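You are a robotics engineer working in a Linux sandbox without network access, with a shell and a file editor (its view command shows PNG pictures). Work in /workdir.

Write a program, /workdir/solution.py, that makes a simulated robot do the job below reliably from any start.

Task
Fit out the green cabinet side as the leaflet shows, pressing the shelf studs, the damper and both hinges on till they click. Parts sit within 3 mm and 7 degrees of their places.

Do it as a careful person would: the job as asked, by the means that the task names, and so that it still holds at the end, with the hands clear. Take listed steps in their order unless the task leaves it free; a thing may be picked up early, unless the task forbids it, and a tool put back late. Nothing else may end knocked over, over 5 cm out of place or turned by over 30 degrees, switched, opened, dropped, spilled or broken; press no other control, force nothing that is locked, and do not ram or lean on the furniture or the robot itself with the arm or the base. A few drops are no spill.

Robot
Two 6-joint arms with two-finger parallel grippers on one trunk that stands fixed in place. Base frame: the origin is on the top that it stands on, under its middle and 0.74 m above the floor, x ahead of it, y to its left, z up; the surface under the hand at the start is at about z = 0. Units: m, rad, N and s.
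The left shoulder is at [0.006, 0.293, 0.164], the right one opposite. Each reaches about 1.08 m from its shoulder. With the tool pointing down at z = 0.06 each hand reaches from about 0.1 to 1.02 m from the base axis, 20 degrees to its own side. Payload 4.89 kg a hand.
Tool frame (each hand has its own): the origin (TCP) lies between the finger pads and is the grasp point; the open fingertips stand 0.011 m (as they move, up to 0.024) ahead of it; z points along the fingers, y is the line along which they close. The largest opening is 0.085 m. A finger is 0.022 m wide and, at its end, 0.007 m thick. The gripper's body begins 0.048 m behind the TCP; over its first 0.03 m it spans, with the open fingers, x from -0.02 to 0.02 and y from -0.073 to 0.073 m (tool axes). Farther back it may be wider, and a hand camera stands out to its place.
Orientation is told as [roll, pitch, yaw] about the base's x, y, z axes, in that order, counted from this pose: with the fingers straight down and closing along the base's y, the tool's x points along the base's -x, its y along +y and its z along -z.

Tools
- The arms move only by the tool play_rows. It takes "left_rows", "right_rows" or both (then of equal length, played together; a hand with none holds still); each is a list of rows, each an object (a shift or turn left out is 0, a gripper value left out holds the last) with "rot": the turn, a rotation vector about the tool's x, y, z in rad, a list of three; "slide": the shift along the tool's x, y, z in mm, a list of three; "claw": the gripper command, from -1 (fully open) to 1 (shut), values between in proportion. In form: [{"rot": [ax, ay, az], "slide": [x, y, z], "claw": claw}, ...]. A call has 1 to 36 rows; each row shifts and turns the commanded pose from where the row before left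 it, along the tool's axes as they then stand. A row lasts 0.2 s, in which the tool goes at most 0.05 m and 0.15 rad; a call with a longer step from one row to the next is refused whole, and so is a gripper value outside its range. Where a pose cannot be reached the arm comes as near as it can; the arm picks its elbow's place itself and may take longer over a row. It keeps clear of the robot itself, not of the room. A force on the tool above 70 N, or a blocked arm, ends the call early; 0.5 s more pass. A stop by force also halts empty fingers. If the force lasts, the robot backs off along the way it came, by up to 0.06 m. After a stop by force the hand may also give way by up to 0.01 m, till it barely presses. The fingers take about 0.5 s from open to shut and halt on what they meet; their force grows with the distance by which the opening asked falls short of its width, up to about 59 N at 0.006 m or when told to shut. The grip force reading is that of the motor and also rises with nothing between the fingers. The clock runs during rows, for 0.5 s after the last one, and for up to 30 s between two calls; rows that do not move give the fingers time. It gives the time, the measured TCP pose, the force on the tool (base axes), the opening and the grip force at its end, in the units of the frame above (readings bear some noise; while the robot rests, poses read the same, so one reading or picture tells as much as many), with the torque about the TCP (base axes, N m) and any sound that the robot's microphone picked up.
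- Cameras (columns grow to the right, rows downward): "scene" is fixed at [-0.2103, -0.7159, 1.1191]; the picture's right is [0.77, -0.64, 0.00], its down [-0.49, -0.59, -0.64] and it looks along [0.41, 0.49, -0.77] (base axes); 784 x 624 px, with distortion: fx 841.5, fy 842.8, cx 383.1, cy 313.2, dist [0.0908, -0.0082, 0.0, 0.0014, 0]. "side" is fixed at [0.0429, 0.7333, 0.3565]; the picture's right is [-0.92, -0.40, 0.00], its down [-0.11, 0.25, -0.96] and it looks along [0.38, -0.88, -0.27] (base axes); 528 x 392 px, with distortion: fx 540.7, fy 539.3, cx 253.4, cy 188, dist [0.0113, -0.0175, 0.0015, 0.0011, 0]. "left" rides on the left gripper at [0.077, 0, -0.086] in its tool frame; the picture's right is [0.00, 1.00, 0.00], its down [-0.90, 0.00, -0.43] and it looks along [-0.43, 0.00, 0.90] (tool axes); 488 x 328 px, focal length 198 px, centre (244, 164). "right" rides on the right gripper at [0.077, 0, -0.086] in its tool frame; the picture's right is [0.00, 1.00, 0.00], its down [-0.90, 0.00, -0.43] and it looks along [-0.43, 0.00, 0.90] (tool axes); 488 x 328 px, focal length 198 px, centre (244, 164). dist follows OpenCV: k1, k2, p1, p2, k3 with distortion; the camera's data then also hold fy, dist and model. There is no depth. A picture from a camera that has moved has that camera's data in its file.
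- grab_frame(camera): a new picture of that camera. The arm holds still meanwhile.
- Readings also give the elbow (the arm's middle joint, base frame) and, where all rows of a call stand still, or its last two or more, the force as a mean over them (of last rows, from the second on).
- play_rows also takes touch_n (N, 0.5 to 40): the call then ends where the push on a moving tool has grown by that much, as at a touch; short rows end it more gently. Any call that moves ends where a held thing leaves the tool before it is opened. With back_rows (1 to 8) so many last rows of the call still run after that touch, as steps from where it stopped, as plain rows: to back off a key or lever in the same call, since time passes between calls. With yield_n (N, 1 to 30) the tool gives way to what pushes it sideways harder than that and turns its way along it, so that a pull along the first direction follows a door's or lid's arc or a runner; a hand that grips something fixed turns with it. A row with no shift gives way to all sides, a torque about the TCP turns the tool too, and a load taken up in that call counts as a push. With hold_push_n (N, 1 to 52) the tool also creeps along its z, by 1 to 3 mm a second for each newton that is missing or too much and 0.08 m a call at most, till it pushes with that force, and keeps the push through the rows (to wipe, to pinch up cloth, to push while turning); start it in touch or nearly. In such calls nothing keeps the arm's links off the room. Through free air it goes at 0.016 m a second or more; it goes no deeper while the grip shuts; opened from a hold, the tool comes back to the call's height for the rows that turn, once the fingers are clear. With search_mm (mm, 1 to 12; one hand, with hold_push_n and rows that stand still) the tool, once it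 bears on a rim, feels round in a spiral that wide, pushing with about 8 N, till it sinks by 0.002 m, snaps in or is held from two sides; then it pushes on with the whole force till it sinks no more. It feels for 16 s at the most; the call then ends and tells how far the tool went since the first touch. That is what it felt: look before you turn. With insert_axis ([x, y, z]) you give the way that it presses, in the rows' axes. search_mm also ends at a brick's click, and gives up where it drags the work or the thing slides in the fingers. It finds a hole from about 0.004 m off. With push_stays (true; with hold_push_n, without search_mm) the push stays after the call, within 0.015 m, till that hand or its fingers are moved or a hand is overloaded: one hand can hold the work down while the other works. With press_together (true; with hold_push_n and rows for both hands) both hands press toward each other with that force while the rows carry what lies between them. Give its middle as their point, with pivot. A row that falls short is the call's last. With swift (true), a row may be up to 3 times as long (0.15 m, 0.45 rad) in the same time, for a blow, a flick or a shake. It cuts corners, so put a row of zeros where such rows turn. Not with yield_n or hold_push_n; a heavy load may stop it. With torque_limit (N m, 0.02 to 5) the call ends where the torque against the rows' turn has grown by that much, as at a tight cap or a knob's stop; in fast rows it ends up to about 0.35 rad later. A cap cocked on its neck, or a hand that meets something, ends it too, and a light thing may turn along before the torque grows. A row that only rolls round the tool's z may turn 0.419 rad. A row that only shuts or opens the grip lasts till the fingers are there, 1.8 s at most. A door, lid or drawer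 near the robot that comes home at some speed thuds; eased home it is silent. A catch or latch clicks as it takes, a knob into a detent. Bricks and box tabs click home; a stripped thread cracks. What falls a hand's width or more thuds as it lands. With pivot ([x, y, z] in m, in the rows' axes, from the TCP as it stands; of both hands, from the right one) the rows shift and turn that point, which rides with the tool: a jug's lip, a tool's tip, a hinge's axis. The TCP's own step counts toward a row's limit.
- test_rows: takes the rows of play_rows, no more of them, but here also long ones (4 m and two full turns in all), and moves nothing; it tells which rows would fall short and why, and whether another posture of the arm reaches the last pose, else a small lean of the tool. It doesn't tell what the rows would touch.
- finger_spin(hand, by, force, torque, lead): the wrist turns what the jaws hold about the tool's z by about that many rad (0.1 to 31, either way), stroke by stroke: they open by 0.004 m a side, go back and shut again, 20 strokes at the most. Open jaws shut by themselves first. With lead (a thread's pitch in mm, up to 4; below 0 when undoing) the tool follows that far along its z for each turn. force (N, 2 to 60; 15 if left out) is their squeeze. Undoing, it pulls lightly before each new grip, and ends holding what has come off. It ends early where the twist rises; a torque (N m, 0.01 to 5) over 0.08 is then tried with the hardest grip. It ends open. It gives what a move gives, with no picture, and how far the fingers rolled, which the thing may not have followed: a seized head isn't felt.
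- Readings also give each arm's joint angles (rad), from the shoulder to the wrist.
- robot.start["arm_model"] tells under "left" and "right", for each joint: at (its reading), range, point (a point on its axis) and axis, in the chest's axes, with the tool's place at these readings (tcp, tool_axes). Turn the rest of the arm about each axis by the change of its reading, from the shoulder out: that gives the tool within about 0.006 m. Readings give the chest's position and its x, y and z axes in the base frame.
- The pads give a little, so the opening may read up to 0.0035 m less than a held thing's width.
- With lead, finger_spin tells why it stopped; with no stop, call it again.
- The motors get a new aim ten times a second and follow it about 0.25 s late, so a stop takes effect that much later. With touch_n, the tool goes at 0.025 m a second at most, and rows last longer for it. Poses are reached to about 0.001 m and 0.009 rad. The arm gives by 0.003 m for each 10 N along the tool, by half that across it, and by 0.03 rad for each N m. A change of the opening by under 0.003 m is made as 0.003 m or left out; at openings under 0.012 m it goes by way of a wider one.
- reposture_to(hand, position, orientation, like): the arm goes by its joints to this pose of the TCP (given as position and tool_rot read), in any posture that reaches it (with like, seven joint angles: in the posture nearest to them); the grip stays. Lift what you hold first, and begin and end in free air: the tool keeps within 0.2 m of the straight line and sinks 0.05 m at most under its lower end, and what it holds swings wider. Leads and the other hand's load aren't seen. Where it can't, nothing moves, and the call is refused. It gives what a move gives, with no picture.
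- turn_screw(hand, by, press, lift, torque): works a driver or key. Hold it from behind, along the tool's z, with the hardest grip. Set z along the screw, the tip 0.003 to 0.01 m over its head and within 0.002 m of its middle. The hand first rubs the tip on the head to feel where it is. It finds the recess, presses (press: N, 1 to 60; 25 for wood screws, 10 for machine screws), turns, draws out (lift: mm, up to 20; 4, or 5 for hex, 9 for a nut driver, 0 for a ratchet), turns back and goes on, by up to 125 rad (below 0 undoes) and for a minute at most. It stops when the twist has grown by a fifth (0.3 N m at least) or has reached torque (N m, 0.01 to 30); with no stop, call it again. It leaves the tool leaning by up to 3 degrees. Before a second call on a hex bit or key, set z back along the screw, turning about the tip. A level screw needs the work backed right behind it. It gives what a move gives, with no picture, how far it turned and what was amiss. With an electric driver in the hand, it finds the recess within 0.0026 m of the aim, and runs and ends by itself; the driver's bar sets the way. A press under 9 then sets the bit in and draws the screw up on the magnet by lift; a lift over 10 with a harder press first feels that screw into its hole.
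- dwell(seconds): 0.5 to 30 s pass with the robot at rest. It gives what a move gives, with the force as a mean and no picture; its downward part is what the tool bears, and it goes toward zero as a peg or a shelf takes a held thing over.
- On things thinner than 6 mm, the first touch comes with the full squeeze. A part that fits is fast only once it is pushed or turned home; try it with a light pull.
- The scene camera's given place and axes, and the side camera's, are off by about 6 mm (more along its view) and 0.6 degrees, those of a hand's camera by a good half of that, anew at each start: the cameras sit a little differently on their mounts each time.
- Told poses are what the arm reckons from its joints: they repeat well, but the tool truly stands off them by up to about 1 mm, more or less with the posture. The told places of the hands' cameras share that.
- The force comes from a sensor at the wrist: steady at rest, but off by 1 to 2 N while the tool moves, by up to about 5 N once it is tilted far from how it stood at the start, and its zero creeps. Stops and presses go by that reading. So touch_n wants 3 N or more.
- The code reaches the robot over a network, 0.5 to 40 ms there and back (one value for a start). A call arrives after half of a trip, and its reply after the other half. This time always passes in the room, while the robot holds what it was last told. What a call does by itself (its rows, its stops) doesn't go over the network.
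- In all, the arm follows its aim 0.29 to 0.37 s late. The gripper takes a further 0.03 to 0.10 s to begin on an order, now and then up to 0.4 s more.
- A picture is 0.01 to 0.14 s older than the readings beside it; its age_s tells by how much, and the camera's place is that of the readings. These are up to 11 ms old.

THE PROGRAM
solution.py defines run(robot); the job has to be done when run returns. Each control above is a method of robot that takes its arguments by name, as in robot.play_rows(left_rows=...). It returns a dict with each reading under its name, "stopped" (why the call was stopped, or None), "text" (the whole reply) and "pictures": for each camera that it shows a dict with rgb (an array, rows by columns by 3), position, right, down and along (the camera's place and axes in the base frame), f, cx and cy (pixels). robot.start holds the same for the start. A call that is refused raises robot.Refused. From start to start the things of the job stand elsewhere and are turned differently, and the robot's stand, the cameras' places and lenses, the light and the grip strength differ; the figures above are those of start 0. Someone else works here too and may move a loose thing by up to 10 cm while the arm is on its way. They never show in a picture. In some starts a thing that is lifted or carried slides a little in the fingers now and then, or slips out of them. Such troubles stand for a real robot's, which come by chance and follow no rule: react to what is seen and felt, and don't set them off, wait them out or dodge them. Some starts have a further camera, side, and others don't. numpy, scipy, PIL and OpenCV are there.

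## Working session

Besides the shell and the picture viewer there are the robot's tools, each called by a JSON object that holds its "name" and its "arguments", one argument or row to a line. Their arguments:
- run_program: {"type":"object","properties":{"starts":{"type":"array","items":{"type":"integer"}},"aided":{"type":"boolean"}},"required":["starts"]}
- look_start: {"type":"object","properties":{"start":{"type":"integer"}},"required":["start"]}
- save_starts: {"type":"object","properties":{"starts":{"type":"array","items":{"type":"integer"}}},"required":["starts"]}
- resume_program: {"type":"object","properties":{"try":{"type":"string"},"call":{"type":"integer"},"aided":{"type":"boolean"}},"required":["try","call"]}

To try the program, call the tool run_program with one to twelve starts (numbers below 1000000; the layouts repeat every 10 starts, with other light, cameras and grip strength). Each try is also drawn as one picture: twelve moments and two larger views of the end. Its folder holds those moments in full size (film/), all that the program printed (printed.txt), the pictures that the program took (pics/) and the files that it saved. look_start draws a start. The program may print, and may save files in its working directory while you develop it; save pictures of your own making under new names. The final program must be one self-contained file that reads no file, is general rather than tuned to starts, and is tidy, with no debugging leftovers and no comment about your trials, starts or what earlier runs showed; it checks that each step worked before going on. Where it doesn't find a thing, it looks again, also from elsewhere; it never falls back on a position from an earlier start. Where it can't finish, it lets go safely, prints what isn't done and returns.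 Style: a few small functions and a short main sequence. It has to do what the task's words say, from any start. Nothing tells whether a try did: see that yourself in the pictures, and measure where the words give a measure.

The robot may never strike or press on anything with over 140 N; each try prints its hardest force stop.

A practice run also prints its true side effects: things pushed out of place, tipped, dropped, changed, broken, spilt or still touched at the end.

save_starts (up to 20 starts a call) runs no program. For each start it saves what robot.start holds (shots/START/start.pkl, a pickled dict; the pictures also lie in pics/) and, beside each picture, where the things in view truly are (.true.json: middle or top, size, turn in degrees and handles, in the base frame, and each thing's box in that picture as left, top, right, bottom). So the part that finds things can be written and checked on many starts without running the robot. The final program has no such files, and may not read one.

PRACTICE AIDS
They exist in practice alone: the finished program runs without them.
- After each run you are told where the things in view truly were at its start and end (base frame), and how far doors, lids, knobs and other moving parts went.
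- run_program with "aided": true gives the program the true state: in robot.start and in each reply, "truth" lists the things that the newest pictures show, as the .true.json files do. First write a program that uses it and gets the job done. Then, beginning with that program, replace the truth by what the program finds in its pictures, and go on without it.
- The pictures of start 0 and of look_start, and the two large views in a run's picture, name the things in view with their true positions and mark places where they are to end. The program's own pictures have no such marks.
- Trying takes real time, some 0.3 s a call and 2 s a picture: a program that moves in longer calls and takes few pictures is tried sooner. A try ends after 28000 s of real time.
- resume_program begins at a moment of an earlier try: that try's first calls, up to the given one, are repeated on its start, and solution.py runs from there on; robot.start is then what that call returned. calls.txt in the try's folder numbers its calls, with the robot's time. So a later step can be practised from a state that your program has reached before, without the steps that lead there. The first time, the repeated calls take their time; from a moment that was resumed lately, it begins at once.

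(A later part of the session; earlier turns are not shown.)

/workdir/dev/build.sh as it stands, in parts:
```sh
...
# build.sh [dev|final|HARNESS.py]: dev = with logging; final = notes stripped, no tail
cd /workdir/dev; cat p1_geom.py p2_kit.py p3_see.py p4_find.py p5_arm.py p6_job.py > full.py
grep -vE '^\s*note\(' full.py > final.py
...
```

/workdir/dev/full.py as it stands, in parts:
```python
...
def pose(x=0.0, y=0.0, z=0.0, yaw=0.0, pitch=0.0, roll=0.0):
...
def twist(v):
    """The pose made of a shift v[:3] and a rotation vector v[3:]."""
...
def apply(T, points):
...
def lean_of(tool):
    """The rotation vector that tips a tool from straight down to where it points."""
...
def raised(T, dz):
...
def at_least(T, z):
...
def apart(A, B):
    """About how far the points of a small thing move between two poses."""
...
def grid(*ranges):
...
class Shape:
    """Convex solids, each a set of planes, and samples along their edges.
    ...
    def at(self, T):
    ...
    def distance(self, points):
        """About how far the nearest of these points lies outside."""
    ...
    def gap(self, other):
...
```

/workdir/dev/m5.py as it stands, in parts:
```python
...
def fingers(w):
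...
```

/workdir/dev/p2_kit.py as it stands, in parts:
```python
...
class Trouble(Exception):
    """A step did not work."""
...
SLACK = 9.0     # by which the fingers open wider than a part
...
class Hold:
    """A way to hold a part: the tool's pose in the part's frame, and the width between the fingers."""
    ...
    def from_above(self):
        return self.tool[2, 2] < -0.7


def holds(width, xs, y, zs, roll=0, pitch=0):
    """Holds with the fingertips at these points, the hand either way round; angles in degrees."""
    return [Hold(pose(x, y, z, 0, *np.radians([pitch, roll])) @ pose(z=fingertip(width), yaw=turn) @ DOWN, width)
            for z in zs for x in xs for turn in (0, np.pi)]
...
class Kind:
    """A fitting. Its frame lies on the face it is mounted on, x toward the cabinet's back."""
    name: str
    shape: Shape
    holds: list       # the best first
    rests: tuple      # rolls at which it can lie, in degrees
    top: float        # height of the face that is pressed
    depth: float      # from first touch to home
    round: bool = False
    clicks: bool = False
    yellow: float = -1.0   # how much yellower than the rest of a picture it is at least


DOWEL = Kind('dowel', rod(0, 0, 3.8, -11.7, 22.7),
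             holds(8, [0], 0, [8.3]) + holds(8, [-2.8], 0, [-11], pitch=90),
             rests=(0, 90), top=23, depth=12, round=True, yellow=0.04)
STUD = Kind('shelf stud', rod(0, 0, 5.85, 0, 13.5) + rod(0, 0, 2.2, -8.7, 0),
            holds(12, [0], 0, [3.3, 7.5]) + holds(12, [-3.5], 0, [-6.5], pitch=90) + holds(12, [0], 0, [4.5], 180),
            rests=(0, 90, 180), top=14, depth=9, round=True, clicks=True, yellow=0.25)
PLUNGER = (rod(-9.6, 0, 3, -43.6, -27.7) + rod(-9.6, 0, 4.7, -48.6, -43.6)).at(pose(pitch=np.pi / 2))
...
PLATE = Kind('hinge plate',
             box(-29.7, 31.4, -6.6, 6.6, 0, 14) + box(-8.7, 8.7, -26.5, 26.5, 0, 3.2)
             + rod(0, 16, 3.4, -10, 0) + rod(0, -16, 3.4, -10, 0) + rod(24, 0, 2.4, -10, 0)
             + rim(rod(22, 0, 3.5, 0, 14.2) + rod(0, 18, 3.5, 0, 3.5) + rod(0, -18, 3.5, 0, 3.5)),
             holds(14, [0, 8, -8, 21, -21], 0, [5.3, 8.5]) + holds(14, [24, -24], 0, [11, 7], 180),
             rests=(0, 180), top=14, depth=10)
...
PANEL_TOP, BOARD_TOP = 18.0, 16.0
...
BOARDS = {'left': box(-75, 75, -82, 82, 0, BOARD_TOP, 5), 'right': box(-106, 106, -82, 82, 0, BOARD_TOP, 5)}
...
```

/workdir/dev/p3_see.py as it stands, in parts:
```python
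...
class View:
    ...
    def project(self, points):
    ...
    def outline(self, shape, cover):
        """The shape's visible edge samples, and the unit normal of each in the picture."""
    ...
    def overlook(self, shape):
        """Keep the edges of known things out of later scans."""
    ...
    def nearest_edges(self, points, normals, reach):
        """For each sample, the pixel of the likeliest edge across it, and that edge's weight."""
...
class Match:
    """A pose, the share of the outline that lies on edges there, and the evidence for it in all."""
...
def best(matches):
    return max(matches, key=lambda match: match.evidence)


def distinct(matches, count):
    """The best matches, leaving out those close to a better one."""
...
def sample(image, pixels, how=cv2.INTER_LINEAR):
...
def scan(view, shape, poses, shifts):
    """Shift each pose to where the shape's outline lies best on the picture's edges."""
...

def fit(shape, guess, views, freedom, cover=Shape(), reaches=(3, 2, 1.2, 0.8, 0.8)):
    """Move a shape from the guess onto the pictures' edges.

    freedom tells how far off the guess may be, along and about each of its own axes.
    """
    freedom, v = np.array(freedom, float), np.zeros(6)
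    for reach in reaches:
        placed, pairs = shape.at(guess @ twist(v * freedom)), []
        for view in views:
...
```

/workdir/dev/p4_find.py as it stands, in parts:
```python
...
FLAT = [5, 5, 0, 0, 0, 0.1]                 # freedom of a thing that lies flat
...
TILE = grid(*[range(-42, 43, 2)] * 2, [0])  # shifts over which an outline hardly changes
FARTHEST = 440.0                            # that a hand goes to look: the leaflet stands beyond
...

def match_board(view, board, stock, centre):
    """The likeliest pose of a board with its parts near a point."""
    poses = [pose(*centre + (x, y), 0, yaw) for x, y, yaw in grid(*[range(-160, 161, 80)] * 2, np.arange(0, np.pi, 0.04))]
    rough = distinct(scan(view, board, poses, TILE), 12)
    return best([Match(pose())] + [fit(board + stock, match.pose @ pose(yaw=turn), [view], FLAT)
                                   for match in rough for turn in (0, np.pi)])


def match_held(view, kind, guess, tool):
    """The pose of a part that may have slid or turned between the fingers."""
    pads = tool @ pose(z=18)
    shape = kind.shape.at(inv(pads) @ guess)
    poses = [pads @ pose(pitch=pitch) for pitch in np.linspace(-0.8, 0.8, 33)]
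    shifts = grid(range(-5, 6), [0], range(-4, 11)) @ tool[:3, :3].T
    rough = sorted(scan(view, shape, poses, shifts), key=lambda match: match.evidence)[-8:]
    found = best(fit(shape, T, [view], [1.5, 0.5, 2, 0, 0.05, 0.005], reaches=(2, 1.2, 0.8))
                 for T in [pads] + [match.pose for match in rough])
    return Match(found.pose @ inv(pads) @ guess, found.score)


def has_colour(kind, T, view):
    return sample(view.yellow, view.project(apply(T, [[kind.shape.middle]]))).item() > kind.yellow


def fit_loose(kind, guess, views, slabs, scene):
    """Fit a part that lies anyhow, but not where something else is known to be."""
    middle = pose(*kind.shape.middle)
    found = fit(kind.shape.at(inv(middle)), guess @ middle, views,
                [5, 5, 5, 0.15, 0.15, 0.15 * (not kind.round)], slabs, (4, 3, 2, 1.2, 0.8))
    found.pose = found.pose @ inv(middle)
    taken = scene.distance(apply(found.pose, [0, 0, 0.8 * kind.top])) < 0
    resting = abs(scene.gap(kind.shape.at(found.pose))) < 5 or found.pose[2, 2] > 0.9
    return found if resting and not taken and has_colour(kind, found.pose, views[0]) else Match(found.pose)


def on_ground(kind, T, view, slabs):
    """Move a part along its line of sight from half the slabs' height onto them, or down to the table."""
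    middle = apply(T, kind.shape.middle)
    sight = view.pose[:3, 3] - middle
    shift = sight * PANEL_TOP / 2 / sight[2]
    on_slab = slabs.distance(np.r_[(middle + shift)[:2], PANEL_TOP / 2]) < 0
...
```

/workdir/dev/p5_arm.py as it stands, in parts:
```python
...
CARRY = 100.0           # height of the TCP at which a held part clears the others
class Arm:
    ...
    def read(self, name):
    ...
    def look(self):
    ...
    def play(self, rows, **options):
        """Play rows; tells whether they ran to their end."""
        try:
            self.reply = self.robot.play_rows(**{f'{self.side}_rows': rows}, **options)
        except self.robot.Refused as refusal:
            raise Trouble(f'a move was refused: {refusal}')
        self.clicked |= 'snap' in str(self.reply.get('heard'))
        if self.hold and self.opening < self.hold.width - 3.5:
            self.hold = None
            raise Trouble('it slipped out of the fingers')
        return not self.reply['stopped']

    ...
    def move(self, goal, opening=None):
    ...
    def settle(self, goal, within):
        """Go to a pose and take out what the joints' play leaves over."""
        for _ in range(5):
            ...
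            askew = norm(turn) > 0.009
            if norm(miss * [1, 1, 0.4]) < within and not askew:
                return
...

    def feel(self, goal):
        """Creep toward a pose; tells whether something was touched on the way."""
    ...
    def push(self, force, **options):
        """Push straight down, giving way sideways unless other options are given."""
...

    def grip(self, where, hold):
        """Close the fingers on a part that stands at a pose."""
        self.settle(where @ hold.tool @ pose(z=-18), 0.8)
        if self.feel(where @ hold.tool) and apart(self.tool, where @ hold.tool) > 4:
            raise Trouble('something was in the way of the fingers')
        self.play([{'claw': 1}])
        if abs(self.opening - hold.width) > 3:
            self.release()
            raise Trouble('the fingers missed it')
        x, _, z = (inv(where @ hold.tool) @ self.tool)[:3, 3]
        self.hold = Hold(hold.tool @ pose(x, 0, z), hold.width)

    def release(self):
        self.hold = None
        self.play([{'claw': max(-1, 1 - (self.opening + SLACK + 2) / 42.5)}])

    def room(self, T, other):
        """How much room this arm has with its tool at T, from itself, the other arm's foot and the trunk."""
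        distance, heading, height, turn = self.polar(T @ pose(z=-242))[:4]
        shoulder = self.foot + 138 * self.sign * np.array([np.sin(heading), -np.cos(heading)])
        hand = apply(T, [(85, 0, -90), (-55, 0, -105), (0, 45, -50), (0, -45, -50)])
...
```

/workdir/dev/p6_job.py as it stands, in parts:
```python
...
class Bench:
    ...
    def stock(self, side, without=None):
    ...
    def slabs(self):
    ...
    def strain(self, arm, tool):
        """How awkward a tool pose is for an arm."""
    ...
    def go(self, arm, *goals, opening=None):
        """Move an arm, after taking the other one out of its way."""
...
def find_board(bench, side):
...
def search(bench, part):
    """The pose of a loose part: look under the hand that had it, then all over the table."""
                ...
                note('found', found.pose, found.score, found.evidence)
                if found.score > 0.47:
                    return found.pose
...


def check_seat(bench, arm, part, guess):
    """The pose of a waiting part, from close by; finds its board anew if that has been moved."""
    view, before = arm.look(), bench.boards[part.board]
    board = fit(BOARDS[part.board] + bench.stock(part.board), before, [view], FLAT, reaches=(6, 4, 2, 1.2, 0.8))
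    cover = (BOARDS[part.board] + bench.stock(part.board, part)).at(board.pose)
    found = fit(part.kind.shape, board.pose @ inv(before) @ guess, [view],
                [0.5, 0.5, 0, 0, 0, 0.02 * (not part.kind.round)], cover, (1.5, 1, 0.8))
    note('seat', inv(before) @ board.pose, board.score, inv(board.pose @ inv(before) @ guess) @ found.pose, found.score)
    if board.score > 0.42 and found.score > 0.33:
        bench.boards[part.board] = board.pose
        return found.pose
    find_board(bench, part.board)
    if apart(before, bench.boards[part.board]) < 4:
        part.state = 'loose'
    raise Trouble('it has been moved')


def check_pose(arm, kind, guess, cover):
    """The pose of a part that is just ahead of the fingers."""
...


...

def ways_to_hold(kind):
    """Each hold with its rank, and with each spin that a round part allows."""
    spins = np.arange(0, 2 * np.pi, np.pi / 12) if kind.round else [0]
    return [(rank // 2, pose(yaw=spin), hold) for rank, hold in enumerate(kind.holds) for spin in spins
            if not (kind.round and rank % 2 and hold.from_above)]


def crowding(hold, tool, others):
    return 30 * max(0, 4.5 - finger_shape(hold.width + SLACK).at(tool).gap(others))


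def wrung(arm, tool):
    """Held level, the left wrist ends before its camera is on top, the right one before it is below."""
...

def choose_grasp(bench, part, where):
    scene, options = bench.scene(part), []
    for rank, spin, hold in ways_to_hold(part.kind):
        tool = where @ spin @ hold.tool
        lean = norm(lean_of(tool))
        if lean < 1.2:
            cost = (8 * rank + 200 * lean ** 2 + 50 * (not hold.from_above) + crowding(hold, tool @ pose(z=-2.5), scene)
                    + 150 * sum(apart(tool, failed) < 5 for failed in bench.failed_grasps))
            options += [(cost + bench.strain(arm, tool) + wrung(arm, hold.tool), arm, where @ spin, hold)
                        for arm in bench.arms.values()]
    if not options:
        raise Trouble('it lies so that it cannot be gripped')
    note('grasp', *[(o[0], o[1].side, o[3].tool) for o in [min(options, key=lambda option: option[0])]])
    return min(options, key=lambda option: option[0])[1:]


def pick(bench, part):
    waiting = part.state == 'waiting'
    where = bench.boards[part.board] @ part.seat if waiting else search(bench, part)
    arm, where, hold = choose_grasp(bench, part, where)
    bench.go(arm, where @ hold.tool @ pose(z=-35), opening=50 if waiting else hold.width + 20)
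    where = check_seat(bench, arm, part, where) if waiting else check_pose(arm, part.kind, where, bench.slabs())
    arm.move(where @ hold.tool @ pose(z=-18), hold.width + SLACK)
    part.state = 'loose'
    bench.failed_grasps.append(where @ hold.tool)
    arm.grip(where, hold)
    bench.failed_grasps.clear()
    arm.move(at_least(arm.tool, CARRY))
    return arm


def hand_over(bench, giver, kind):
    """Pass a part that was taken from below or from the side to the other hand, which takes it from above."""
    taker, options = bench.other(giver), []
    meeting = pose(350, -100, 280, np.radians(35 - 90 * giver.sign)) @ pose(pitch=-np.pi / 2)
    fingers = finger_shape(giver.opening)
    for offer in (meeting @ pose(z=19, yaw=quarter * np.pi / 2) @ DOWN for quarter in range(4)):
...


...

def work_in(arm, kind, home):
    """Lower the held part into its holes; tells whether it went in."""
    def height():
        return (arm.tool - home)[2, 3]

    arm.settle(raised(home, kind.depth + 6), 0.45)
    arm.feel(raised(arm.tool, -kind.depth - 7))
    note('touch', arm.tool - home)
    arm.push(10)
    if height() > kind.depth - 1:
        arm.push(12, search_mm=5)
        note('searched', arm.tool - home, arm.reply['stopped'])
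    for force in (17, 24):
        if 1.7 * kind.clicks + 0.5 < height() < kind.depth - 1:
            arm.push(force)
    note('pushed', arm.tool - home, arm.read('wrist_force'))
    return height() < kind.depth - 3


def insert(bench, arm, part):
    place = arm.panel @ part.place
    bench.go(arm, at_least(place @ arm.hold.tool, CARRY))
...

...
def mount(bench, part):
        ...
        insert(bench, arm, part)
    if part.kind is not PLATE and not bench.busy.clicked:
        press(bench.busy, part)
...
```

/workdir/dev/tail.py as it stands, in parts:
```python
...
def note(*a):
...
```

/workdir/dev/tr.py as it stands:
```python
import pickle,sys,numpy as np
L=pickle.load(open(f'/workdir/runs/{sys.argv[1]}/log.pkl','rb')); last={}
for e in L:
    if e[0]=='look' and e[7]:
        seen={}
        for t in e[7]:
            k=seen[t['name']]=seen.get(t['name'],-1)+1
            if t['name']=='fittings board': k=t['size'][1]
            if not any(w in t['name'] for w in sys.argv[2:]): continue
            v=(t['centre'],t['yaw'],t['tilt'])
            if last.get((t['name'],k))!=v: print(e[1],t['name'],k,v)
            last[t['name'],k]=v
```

View /workdir/view/a.png

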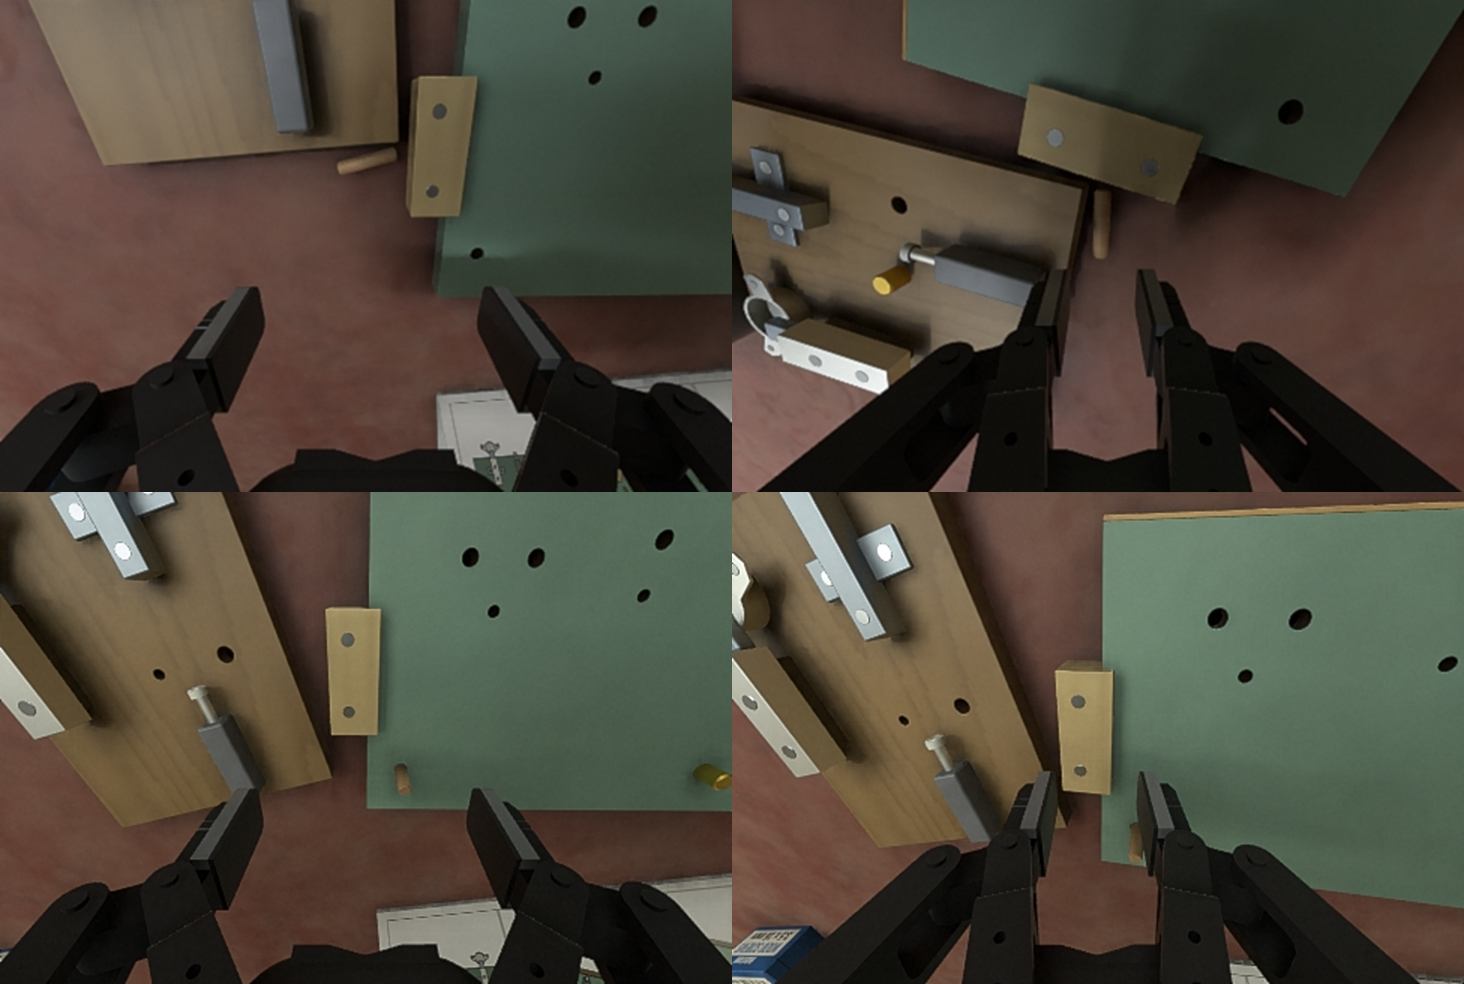

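```bash
cd /workdir; grep -E " board (left|right) \[" runs/01[56]*/notes.txt | awk '$NF<0.6' | cut -c1-150; grep -B3 -A5 -E "pushed \[[^]]*, (5\.3|3\.3|-3\.5)\]" runs/01[56]*/notes.txt | cut -c6-170 | head -40; python3 dev/tr.py 016_start50 dowel; python3 dev/calls.py 016_start51 81 82 | cut -c1-150
```

```text
runs/015_start25/notes.txt:[19 24s] board left [155.6, 195.2, 0.0] r[0.0, 0.0, 32.4] 0.59
runs/016_start52/notes.txt:[34 54s] board right [325.7, -419.2, 0.0] r[0.0, 0.0, 2.6] 0.57
runs/016_start53/notes.txt:[34 54s] board right [340.7, -355.4, 0.0] r[0.0, 0.0, -1.4] 0.27
015_start25/notes.txt-[251 446s] seat [0.3, 0.7, 0.0] r[0.0, 0.0, 0.2] 0.75 [0.0, 0.0, 0.0] r[0.0, 0.0, -0.0] 0.70
015_start25/notes.txt-[257 456s] held [2.7, 0.2, -7.2] r[-0.0, -2.8, 0.1] 0.64 0.58 [-16.9, 0.0, 30.6] r[0.0, 180.0, 0.0]
015_start25/notes.txt-[263 464s] touch [0.5, -0.1, 6.0]
015_start25/notes.txt:[266 469s] pushed [-0.1, 0.0, 5.3] [0.6, -0.5, 22.7]
015_start25/notes.txt-[272 478s] press 16 [0.5, -0.0, 1.1] [-0.3, 0.0, 15.4] None
015_start25/notes.txt-[273 480s] press 25 [0.4, 0.1, 0.9] [0.5, -1.1, 26.1] None
015_start25/notes.txt-[274 482s] heard snap
015_start25/notes.txt-[274 482s] press 34 [0.0, -0.2, -0.0] [1.4, -0.3, 31.0] None
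015_start25/notes.txt-[277 485s] seated [-0.2, 0.0, 0.6] r[-0.1, 1.3, 0.3] 0.74

016_start53/notes.txt-[211 368s] check [0.0, 0.9, 0.6] r[-0.0, -0.0, -0.1] 0.46
016_start53/notes.txt-[222 391s] held [0.1, 0.0, 1.0] r[-0.0, 4.1, -0.0] 0.61 0.47 [-8.5, 0.0, 30.4] r[0.0, 180.0, 0.0]
016_start53/notes.txt-[224 394s] touch [0.1, 0.3, 8.7]
016_start53/notes.txt:[226 398s] pushed [1.1, -0.0, -3.5] [-2.6, -0.3, 19.6]
016_start53/notes.txt-[230 402s] seated [-0.2, 0.3, 0.4] r[0.4, -0.7, 0.0] 0.63
016_start53/notes.txt-[230 402s] ===== the hinge plate from the left board waiting
016_start53/notes.txt-[230 402s] grasp (0.86 left [0.0, 0.0, 28.9] r[0.0, 180.0, 0.0])
016_start53/notes.txt-[233 409s] seat [0.3, 0.1, 0.0] r[0.0, 0.0, -0.1] 0.72 [-0.1, -0.1, 0.0] r[0.0, 0.0, -0.0] 0.69
016_start53/notes.txt-[237 415s] DROP

016_start57/notes.txt-[309 518s] seat [-0.0, -1.3, 0.0] r[0.0, 0.0, 0.2] 0.72 [-0.0, 0.1, 0.0] r[0.0, 0.0, -0.1] 0.74
016_start57/notes.txt-[315 527s] held [-0.1, 0.2, 0.9] r[-0.0, -1.1, 0.1] 0.68 0.64 [0.5, 0.0, 29.1] r[0.0, 180.0, 0.0]
016_start57/notes.txt-[317 530s] touch [0.7, -0.5, 4.2]
016_start57/notes.txt:[320 536s] pushed [0.2, -0.5, 3.3] [-1.2, -0.3, 24.0]
016_start57/notes.txt-[324 540s] seated [-0.5, -0.4, -0.2] r[-0.0, -0.3, 0.1] 0.79
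016_start57/notes.txt-[324 540s] ===== the hinge plate from the left board waiting
016_start57/notes.txt-[324 540s] grasp (42.33 left [21.0, 0.0, 28.9] r[0.0, 180.0, 0.0])
016_start57/notes.txt-[326 544s] seat [0.1, -0.2, 0.0] r[0.0, 0.0, -0.1] 0.70 [0.1, -0.1, 0.0] r[0.0, 0.0, 0.2] 0.76
016_start57/notes.txt-[332 553s] held [0.4, -0.0, -0.2] r[0.0, -1.2, 0.1] 0.79 0.78 [20.8, 0.0, 28.7] r[0.0, 180.0, 0.0]
5 beech dowel 0 ([0.431, 0.203, 0.022], -62.0, 0)
5 beech dowel 1 ([0.417, -0.373, 0.022], -84.0, 0)
58 beech dowel 0 ([0.408, 0.067, 0.024], -60.0, 3)
72 beech dowel 1 ([0.417, -0.373, 0.022], -72.0, 0)
120 beech dowel 1 ([0.42, -0.229, 0.022], -91.0, 90)
137 beech dowel 1 ([0.348, -0.098, 0.296], 161.0, 178)
159 beech dowel 1 ([0.407, -0.229, 0.024], -144.0, 177)
81 r 3 [-0.4  0.1 17.5] [0.6] {} P [ 363.6 -313.7   41.6] R [-10.5   5.  -74.6] F [-0.6  0.5 -0.1] M [-0.04 -0.04  0.  ] w 17.3 0.1 
82 r 7 [ 0.4  0.  18.1] [] {'touch_n': 7} P [ 362.4 -312.9   34.5] R [-10.5   5.  -74.1] F [-1.   0.4 -0.3] M [-0.06 -0.12  0.  ] w 17.3 0.1 stopped i
```

```bash
cd /workdir/dev; cat > ed.py <<'E'
def sub(f,*pairs):
    s=open(f).read()
    for a,b in zip(pairs[::2],pairs[1::2]):
        assert s.count(a)==1,(f,s.count(a),a)
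        s=s.replace(a,b)
    open(f,'w').write(s)
def between(f,a,b,new):
    s=open(f).read(); i=s.index(a); j=s.index(b,i+1) if b else len(s)
    open(f,'w').write(s[:i]+new+s[j:])
E
python3 - <<'E'
from ed import *
between('p3_see.py','def fit(',None,'''def fit(shape, guess, views, freedom, cover=Shape(), reach=3, pivot=None):
    """Move a shape from the guess onto the pictures' edges, looking at first within reach pixels.

    freedom tells how far off the guess may be, along and about the axes of the pivot (else its own).
    """
    pivot, v = guess if pivot is None else pivot, np.zeros(6)

    def moved(v):
        return pivot @ twist(v * freedom) @ inv(pivot) @ guess

    def misses(v):
        return np.concatenate([((view.project(apply(moved(v), own)) - found) * normals).sum(1)
                               for view, own, normals, found, _ in pairs])

    for reach in np.geomspace(reach, 0.7, 5):
        T, pairs = moved(v), []
        for view in views:
            points, normals = view.outline(shape.at(T), cover)
            if len(points) >= 6:
                pairs.append((view, apply(inv(T), points), normals, *view.nearest_edges(points, normals, reach)))
        if not pairs:
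            return Match(guess)
        strength, miss = np.concatenate([pair[4] for pair in pairs]), misses(v)
        slope = np.array([(misses(v + 0.01 * step) - miss) / 0.01 for step in np.eye(6)]).T
        for _ in range(4):
            weighted = slope.T * strength / (1 + (miss / (0.6 * reach)) ** 2)
            step = np.linalg.solve(weighted @ slope + np.eye(6), -weighted @ miss - v)
            v, miss = v + step, miss + slope @ step
    hits, normals = strength * np.exp(-0.5 * (miss / 0.7) ** 2), np.concatenate([pair[2] for pair in pairs])
    # Edges of all directions count alike, so that mere parallel lines don't pass for a long part.
    score = np.sqrt(abs(det(normals.T * hits @ normals)) / (det(normals.T @ normals) + 1))
    return Match(moved(v), score, (score - 0.3) * len(hits))


''')
between('p4_find.py','def match_board(',None,'''def match_board(view, board, stock, centre):
    """The likeliest pose of a board with its parts near a point."""
    tiles = grid(range(-160, 161, 80), range(-160, 161, 80), np.arange(0, np.pi, 0.04))
    rough = distinct(scan(view, board, [pose(*centre + (x, y), 0, yaw) for x, y, yaw in tiles], TILE), 12)
    return best(fit(board + stock, match.pose @ pose(yaw=turn), [view], FLAT, reach=reach)
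                for match in rough for turn in (0, np.pi) for reach in (3, 7))


def match_held(view, kind, guess, tool):
    """The pose of a part that may have slid or turned between the fingers."""
    pads = tool @ pose(z=18)
    poses = [pads @ pose(pitch=pitch) @ inv(pads) @ guess for pitch in np.linspace(-0.8, 0.8, 33)]
    shifts = grid(range(-5, 6), [0], range(-4, 11)) @ tool[:3, :3].T
    rough = sorted(scan(view, kind.shape, poses, shifts), key=lambda match: match.evidence)[-8:]
    return best(fit(kind.shape, T, [view], [1.5, 0.5, 2, 0, 0.05, 0.005], reach=2, pivot=pads)
                for T in [guess] + [match.pose for match in rough])


def has_colour(kind, T, view):
    return sample(view.yellow, view.project(apply(T, [[kind.shape.middle]]))).item() > kind.yellow


def fit_loose(kind, guess, views, slabs, scene):
    """Fit a part that lies anyhow, but not where something else is known to be."""
    found = fit(kind.shape, guess, views, kind.play, slabs, 4, pose(*apply(guess, kind.shape.middle)))
    foot, head = apply(found.pose, [(0, 0, 3), (0, 0, 0.8 * kind.top)])
    free = slabs.distance(foot) > 0 and scene.distance(head) > 0
    resting = abs(scene.gap(kind.shape.at(found.pose))) < 5 or found.pose[2, 2] > 0.9
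    return found if free and resting and has_colour(kind, found.pose, views[0]) else Match(found.pose)


def on_ground(kind, T, view, slabs):
    """Move a part along its line of sight from half the slabs' height onto them, or down to the table."""
    middle = apply(T, kind.shape.middle)
    sight = view.pose[:3, 3] - middle
    shift = sight * PANEL_TOP / 2 / sight[2]
    on_slab = slabs.distance(np.r_[(middle + shift)[:2], PANEL_TOP / 2]) < 0
    return pose(*shift if on_slab else -shift) @ T


def loose_guesses(kind, centre, views, slabs, scene):
    """Likely poses of a part that has fallen near a point."""
    poses = []
    for yaw, roll in grid(np.arange(0, 2 * np.pi, np.pi / 20), np.radians(kind.rests)):
        turned = pose(yaw=yaw, roll=roll) @ pose(*-kind.shape.middle)
        lying = raised(turned, PANEL_TOP / 2 - kind.shape.at(turned).points[:, 2].min())
        if not (kind.round and yaw and abs(turned[2, 2]) > 0.9):
            poses += [pose(*centre + tile) @ lying for tile in grid(*[range(-120, 121, 80)] * 2)]
    views[0].overlook(scene)
    rough = [match for match in scan(views[0], kind.shape, poses, TILE)
             if match.pose[0, 3] < FARTHEST + 70 and has_colour(kind, match.pose, views[0])]
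    guesses = [on_ground(kind, match.pose, views[0], slabs) for match in distinct(rough, 60)]
    return distinct([fit_loose(kind, T, views, slabs, scene) for T in guesses], 3)


def match_loose(kind, guess, views, slabs, scene):
    """The best fit from near a guess, also with the part turned end for end or on another face."""
    middle, chance = pose(*kind.shape.middle), np.random.default_rng(0)
    turns = [middle @ pose(yaw=yaw, roll=roll) @ inv(middle)
             for yaw, roll in grid((0, np.pi), np.radians(kind.rests))]
    found = Match(guess)
    for size, starts in ((0.8, 8 * turns), (0.25, 3 * turns)):
        pivot = pose(*apply(found.pose, kind.shape.middle))
        guesses = [pivot @ twist(size * chance.normal(0, kind.play)) @ inv(pivot) @ found.pose @ turn
                   for turn in starts]
        found = best([found] + [fit_loose(kind, T, views, slabs, scene) for T in guesses])
    return found


''')
sub('p3_see.py',"    return max(matches, key=lambda match: match.evidence)","    return max(matches, key=lambda match: match.evidence, default=Match(pose()))")
sub('p2_kit.py','''        return self.tool[2, 2] < -0.7
''','''        return self.tool[2, 2] < -0.7

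    @property
    def by_the_ends(self):
        return abs(self.tool[2, 1]) > 0.7
''','''it is at least
''','''it is at least

    @property
    def play(self):
        """By how much a loose one may be off a first guess, along and about the base's axes."""
        tilt = 0.02 if self.round else 0.17
        return [4.5, 4.5, 4.5, tilt, tilt, 0.14]
''',"holds(8, [-2.8], 0, [-11], pitch=90),","holds(8, [-2.8], 0, [-11], pitch=90) + holds(35, [0, 8, -8], 2.8, [5.5], 90),",
"+ holds(12, [0], 0, [4.5], 180),","+ holds(12, [0], 0, [4.5], 180)\n            + holds(23, [0, 8, -8], 4, [2.4], 90),")
between('p5_arm.py','    def grip(','    def release(','''    def grip(self, where, hold):
        """Close the fingers on a part that stands at a pose."""
        goal = where @ hold.tool
        self.open_to(hold.width + SLACK)
        if not self.feel(goal @ pose(z=-18)):
            self.settle(goal @ pose(z=-18), 0.8)
            self.feel(goal)
        if apart(self.tool, goal) > 4.5:
            raise Trouble('something was in the way of the fingers')
        self.open_to(0)
        if abs(self.opening - hold.width) > 3:
            self.release()
            raise Trouble('the fingers missed it')
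        x, _, z = (inv(goal) @ self.tool)[:3, 3]
        self.hold = Hold(hold.tool @ pose(x, 0, z), hold.width)

    def open_to(self, opening):
        self.play([{'claw': max(-1, 1 - opening / 42.5)}])

''')
sub('p5_arm.py',"        self.play([{'claw': max(-1, 1 - (self.opening + SLACK + 2) / 42.5)}])","        self.open_to(self.opening + SLACK + 2)",
"if norm(miss * [1, 1, 0.4]) < within and not askew:","if norm(miss * [1, 1, 0.4]) < within and not askew or norm(self.read('wrist_force')) > 12:",
"if self.hold and self.opening < self.hold.width - 3.5:","if self.hold and (self.opening < self.hold.width - 3.5 or 'left the tool' in str(self.reply['stopped'])):")
between('p6_job.py','def check_seat(','def check_pose(','''def check_seat(bench, arm, part, guess):
    """The pose of a waiting part, from close by; finds its board anew if that has been moved."""
    view, side, before = arm.look(), part.board, bench.boards[part.board]
    board = fit(BOARDS[side] + bench.stock(side), before, [view], FLAT, reach=6)
    if board.score < 0.42:
        find_board(bench, side)
        raise Trouble('its board has been moved')
    bench.boards[side] = board.pose
    cover = (BOARDS[side] + bench.stock(side, part)).at(board.pose)
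    freedom = [0.5, 0.5, 0, 0, 0, 0 if part.kind.round else 0.02]
    found = fit(part.kind.shape, board.pose @ inv(before) @ guess, [view], freedom, cover, 1.5)
    note('seat', inv(before) @ board.pose, board.score, inv(board.pose @ inv(before) @ guess) @ found.pose, found.score)
    return found.pose


''')
between('p6_job.py','def ways_to_hold(','def crowding(','''def ways_to_hold(kind):
    """Each hold with its rank, and with each spin that leaves the part as it is."""
    spins = [pose(yaw=yaw) for yaw in np.arange(0, 2 * np.pi, np.pi / 12)] if kind.round else [pose()]
    return [(rank // 2, spin, hold) for rank, hold in enumerate(kind.holds) for spin in spins]


''')
between('p6_job.py','def choose_grasp(','def hand_over(','''def choose_grasp(bench, part, where):
    """The arm, the part's pose as it is taken, and the hold."""
    scene, options = bench.scene(part), []
    for lie in [where] + [where @ END_FOR_END] * (part.kind is DOWEL):
        for rank, spin, hold in ways_to_hold(part.kind):
            tool = lie @ spin @ hold.tool
            lean = norm(lean_of(tool))
            if lean < 1.2:
                cost = (8 * rank + 200 * lean ** 2 - 50 * hold.from_above + 60 * hold.by_the_ends
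                        + crowding(hold, tool @ pose(z=-2.5), scene)
                        + 150 * sum(apart(tool, failed) < 5 for failed in bench.failed_grasps))
                options += [(cost + bench.strain(arm, tool) + wrung(arm, hold.tool), arm, lie @ spin, hold)
                            for arm in bench.arms.values()]
    if not options:
        raise Trouble('it lies so that it cannot be gripped')
    note('grasp', *[(o[0], o[1].side, o[3].tool) for o in [min(options, key=lambda option: option[0])]])
    return min(options, key=lambda option: option[0])[1:]


def pick(bench, part):
    waiting = part.state == 'waiting'
    where = bench.boards[part.board] @ part.seat if waiting else search(bench, part)
    arm, where, hold = choose_grasp(bench, part, where)
    bench.go(arm, at_least(where @ hold.tool @ pose(z=-35), 75), opening=50)
    where = check_seat(bench, arm, part, where) if waiting else check_pose(arm, part.kind, where, bench.slabs())
    part.state = 'loose'
    bench.failed_grasps.append(where @ hold.tool)
    arm.grip(where, hold)
    bench.failed_grasps.clear()
    arm.move(at_least(arm.tool, CARRY))
    if hold.by_the_ends:
        raise Trouble('it lay in a corner and has to be put down in the open first')
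    return arm


''')
sub('p2_kit.py',"STUD = Kind(","END_FOR_END = pose(z=11, roll=np.pi)\nSTUD = Kind(")
between('p6_job.py','def work_in(','def insert(','''def work_in(arm, kind, home):
    """Lower the held part into its holes; tells whether it went in."""
    def short_by(height):
        return not arm.clicked and (arm.tool - home)[2, 3] > height

    arm.settle(raised(home, kind.depth + 6), 0.45)
    arm.feel(raised(arm.tool, -kind.depth - 7))
    note('touch', arm.tool - home)
    arm.push(10)
    note('push', arm.tool - home)
    if short_by(kind.depth - 5.5):
        arm.push(16, search_mm=5)
        note('searched', arm.tool - home, arm.read('wrist_force'), arm.reply['stopped'])
    for force in (17, 24):
        if short_by(2.2 if kind.clicks else 0.5):
            arm.push(force)
    note('pushed', arm.tool - home, arm.read('wrist_force'))
    return not short_by(kind.depth - 4)


''')
sub('p6_job.py',"if part.kind is not PLATE and not bench.busy.clicked:","if not bench.busy.clicked:","if found.score > 0.47:","if found.score > 0.5:")
E
./build.sh x3.py;  time OMP_NUM_THREADS=1 python3 t7.py all | awk '{o=$1" "$2" "$3" "$4" "$5" "$6; for(i=7;i<=NF;i++) if($i=="fine") {for(j=i;j<=NF;j++) o=o" "$j}; print o}' | grep -vE "in \+0\.[678].*fine 0\.[6789].$"
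```

```text
1074 final.py
42 plate 0 OUT -0.15/-27 -0.12/-31
44 plate 166 OUT +0.35/24 +0.34/20 fine 0.73
46 plate 180 in +0.68/247 +0.55/152
46 plate 180 OUT -0.74/215 -0.59/139
47 damper 0 in +0.54/80 -0.32/2 fine 0.57
47 plate 163 in +0.60/186 +0.52/136 fine 0.57
47 hinge 0 in +0.69/264 +0.26/-25 fine 0.59
48 plate 15 in +0.69/194 +0.52/111
48 hinge 19 in +0.51/159 -0.42/85 fine 0.72
49 dowel 0 in +0.61/25 -0.49/18 fine 0.75 2.3 t3 y-0
49 f stud 90 in +0.69/53 fine 0.67 2.2 t-0 y-0
real	2m59.134s
user	5m44.147s
sys	0m6.467s
```

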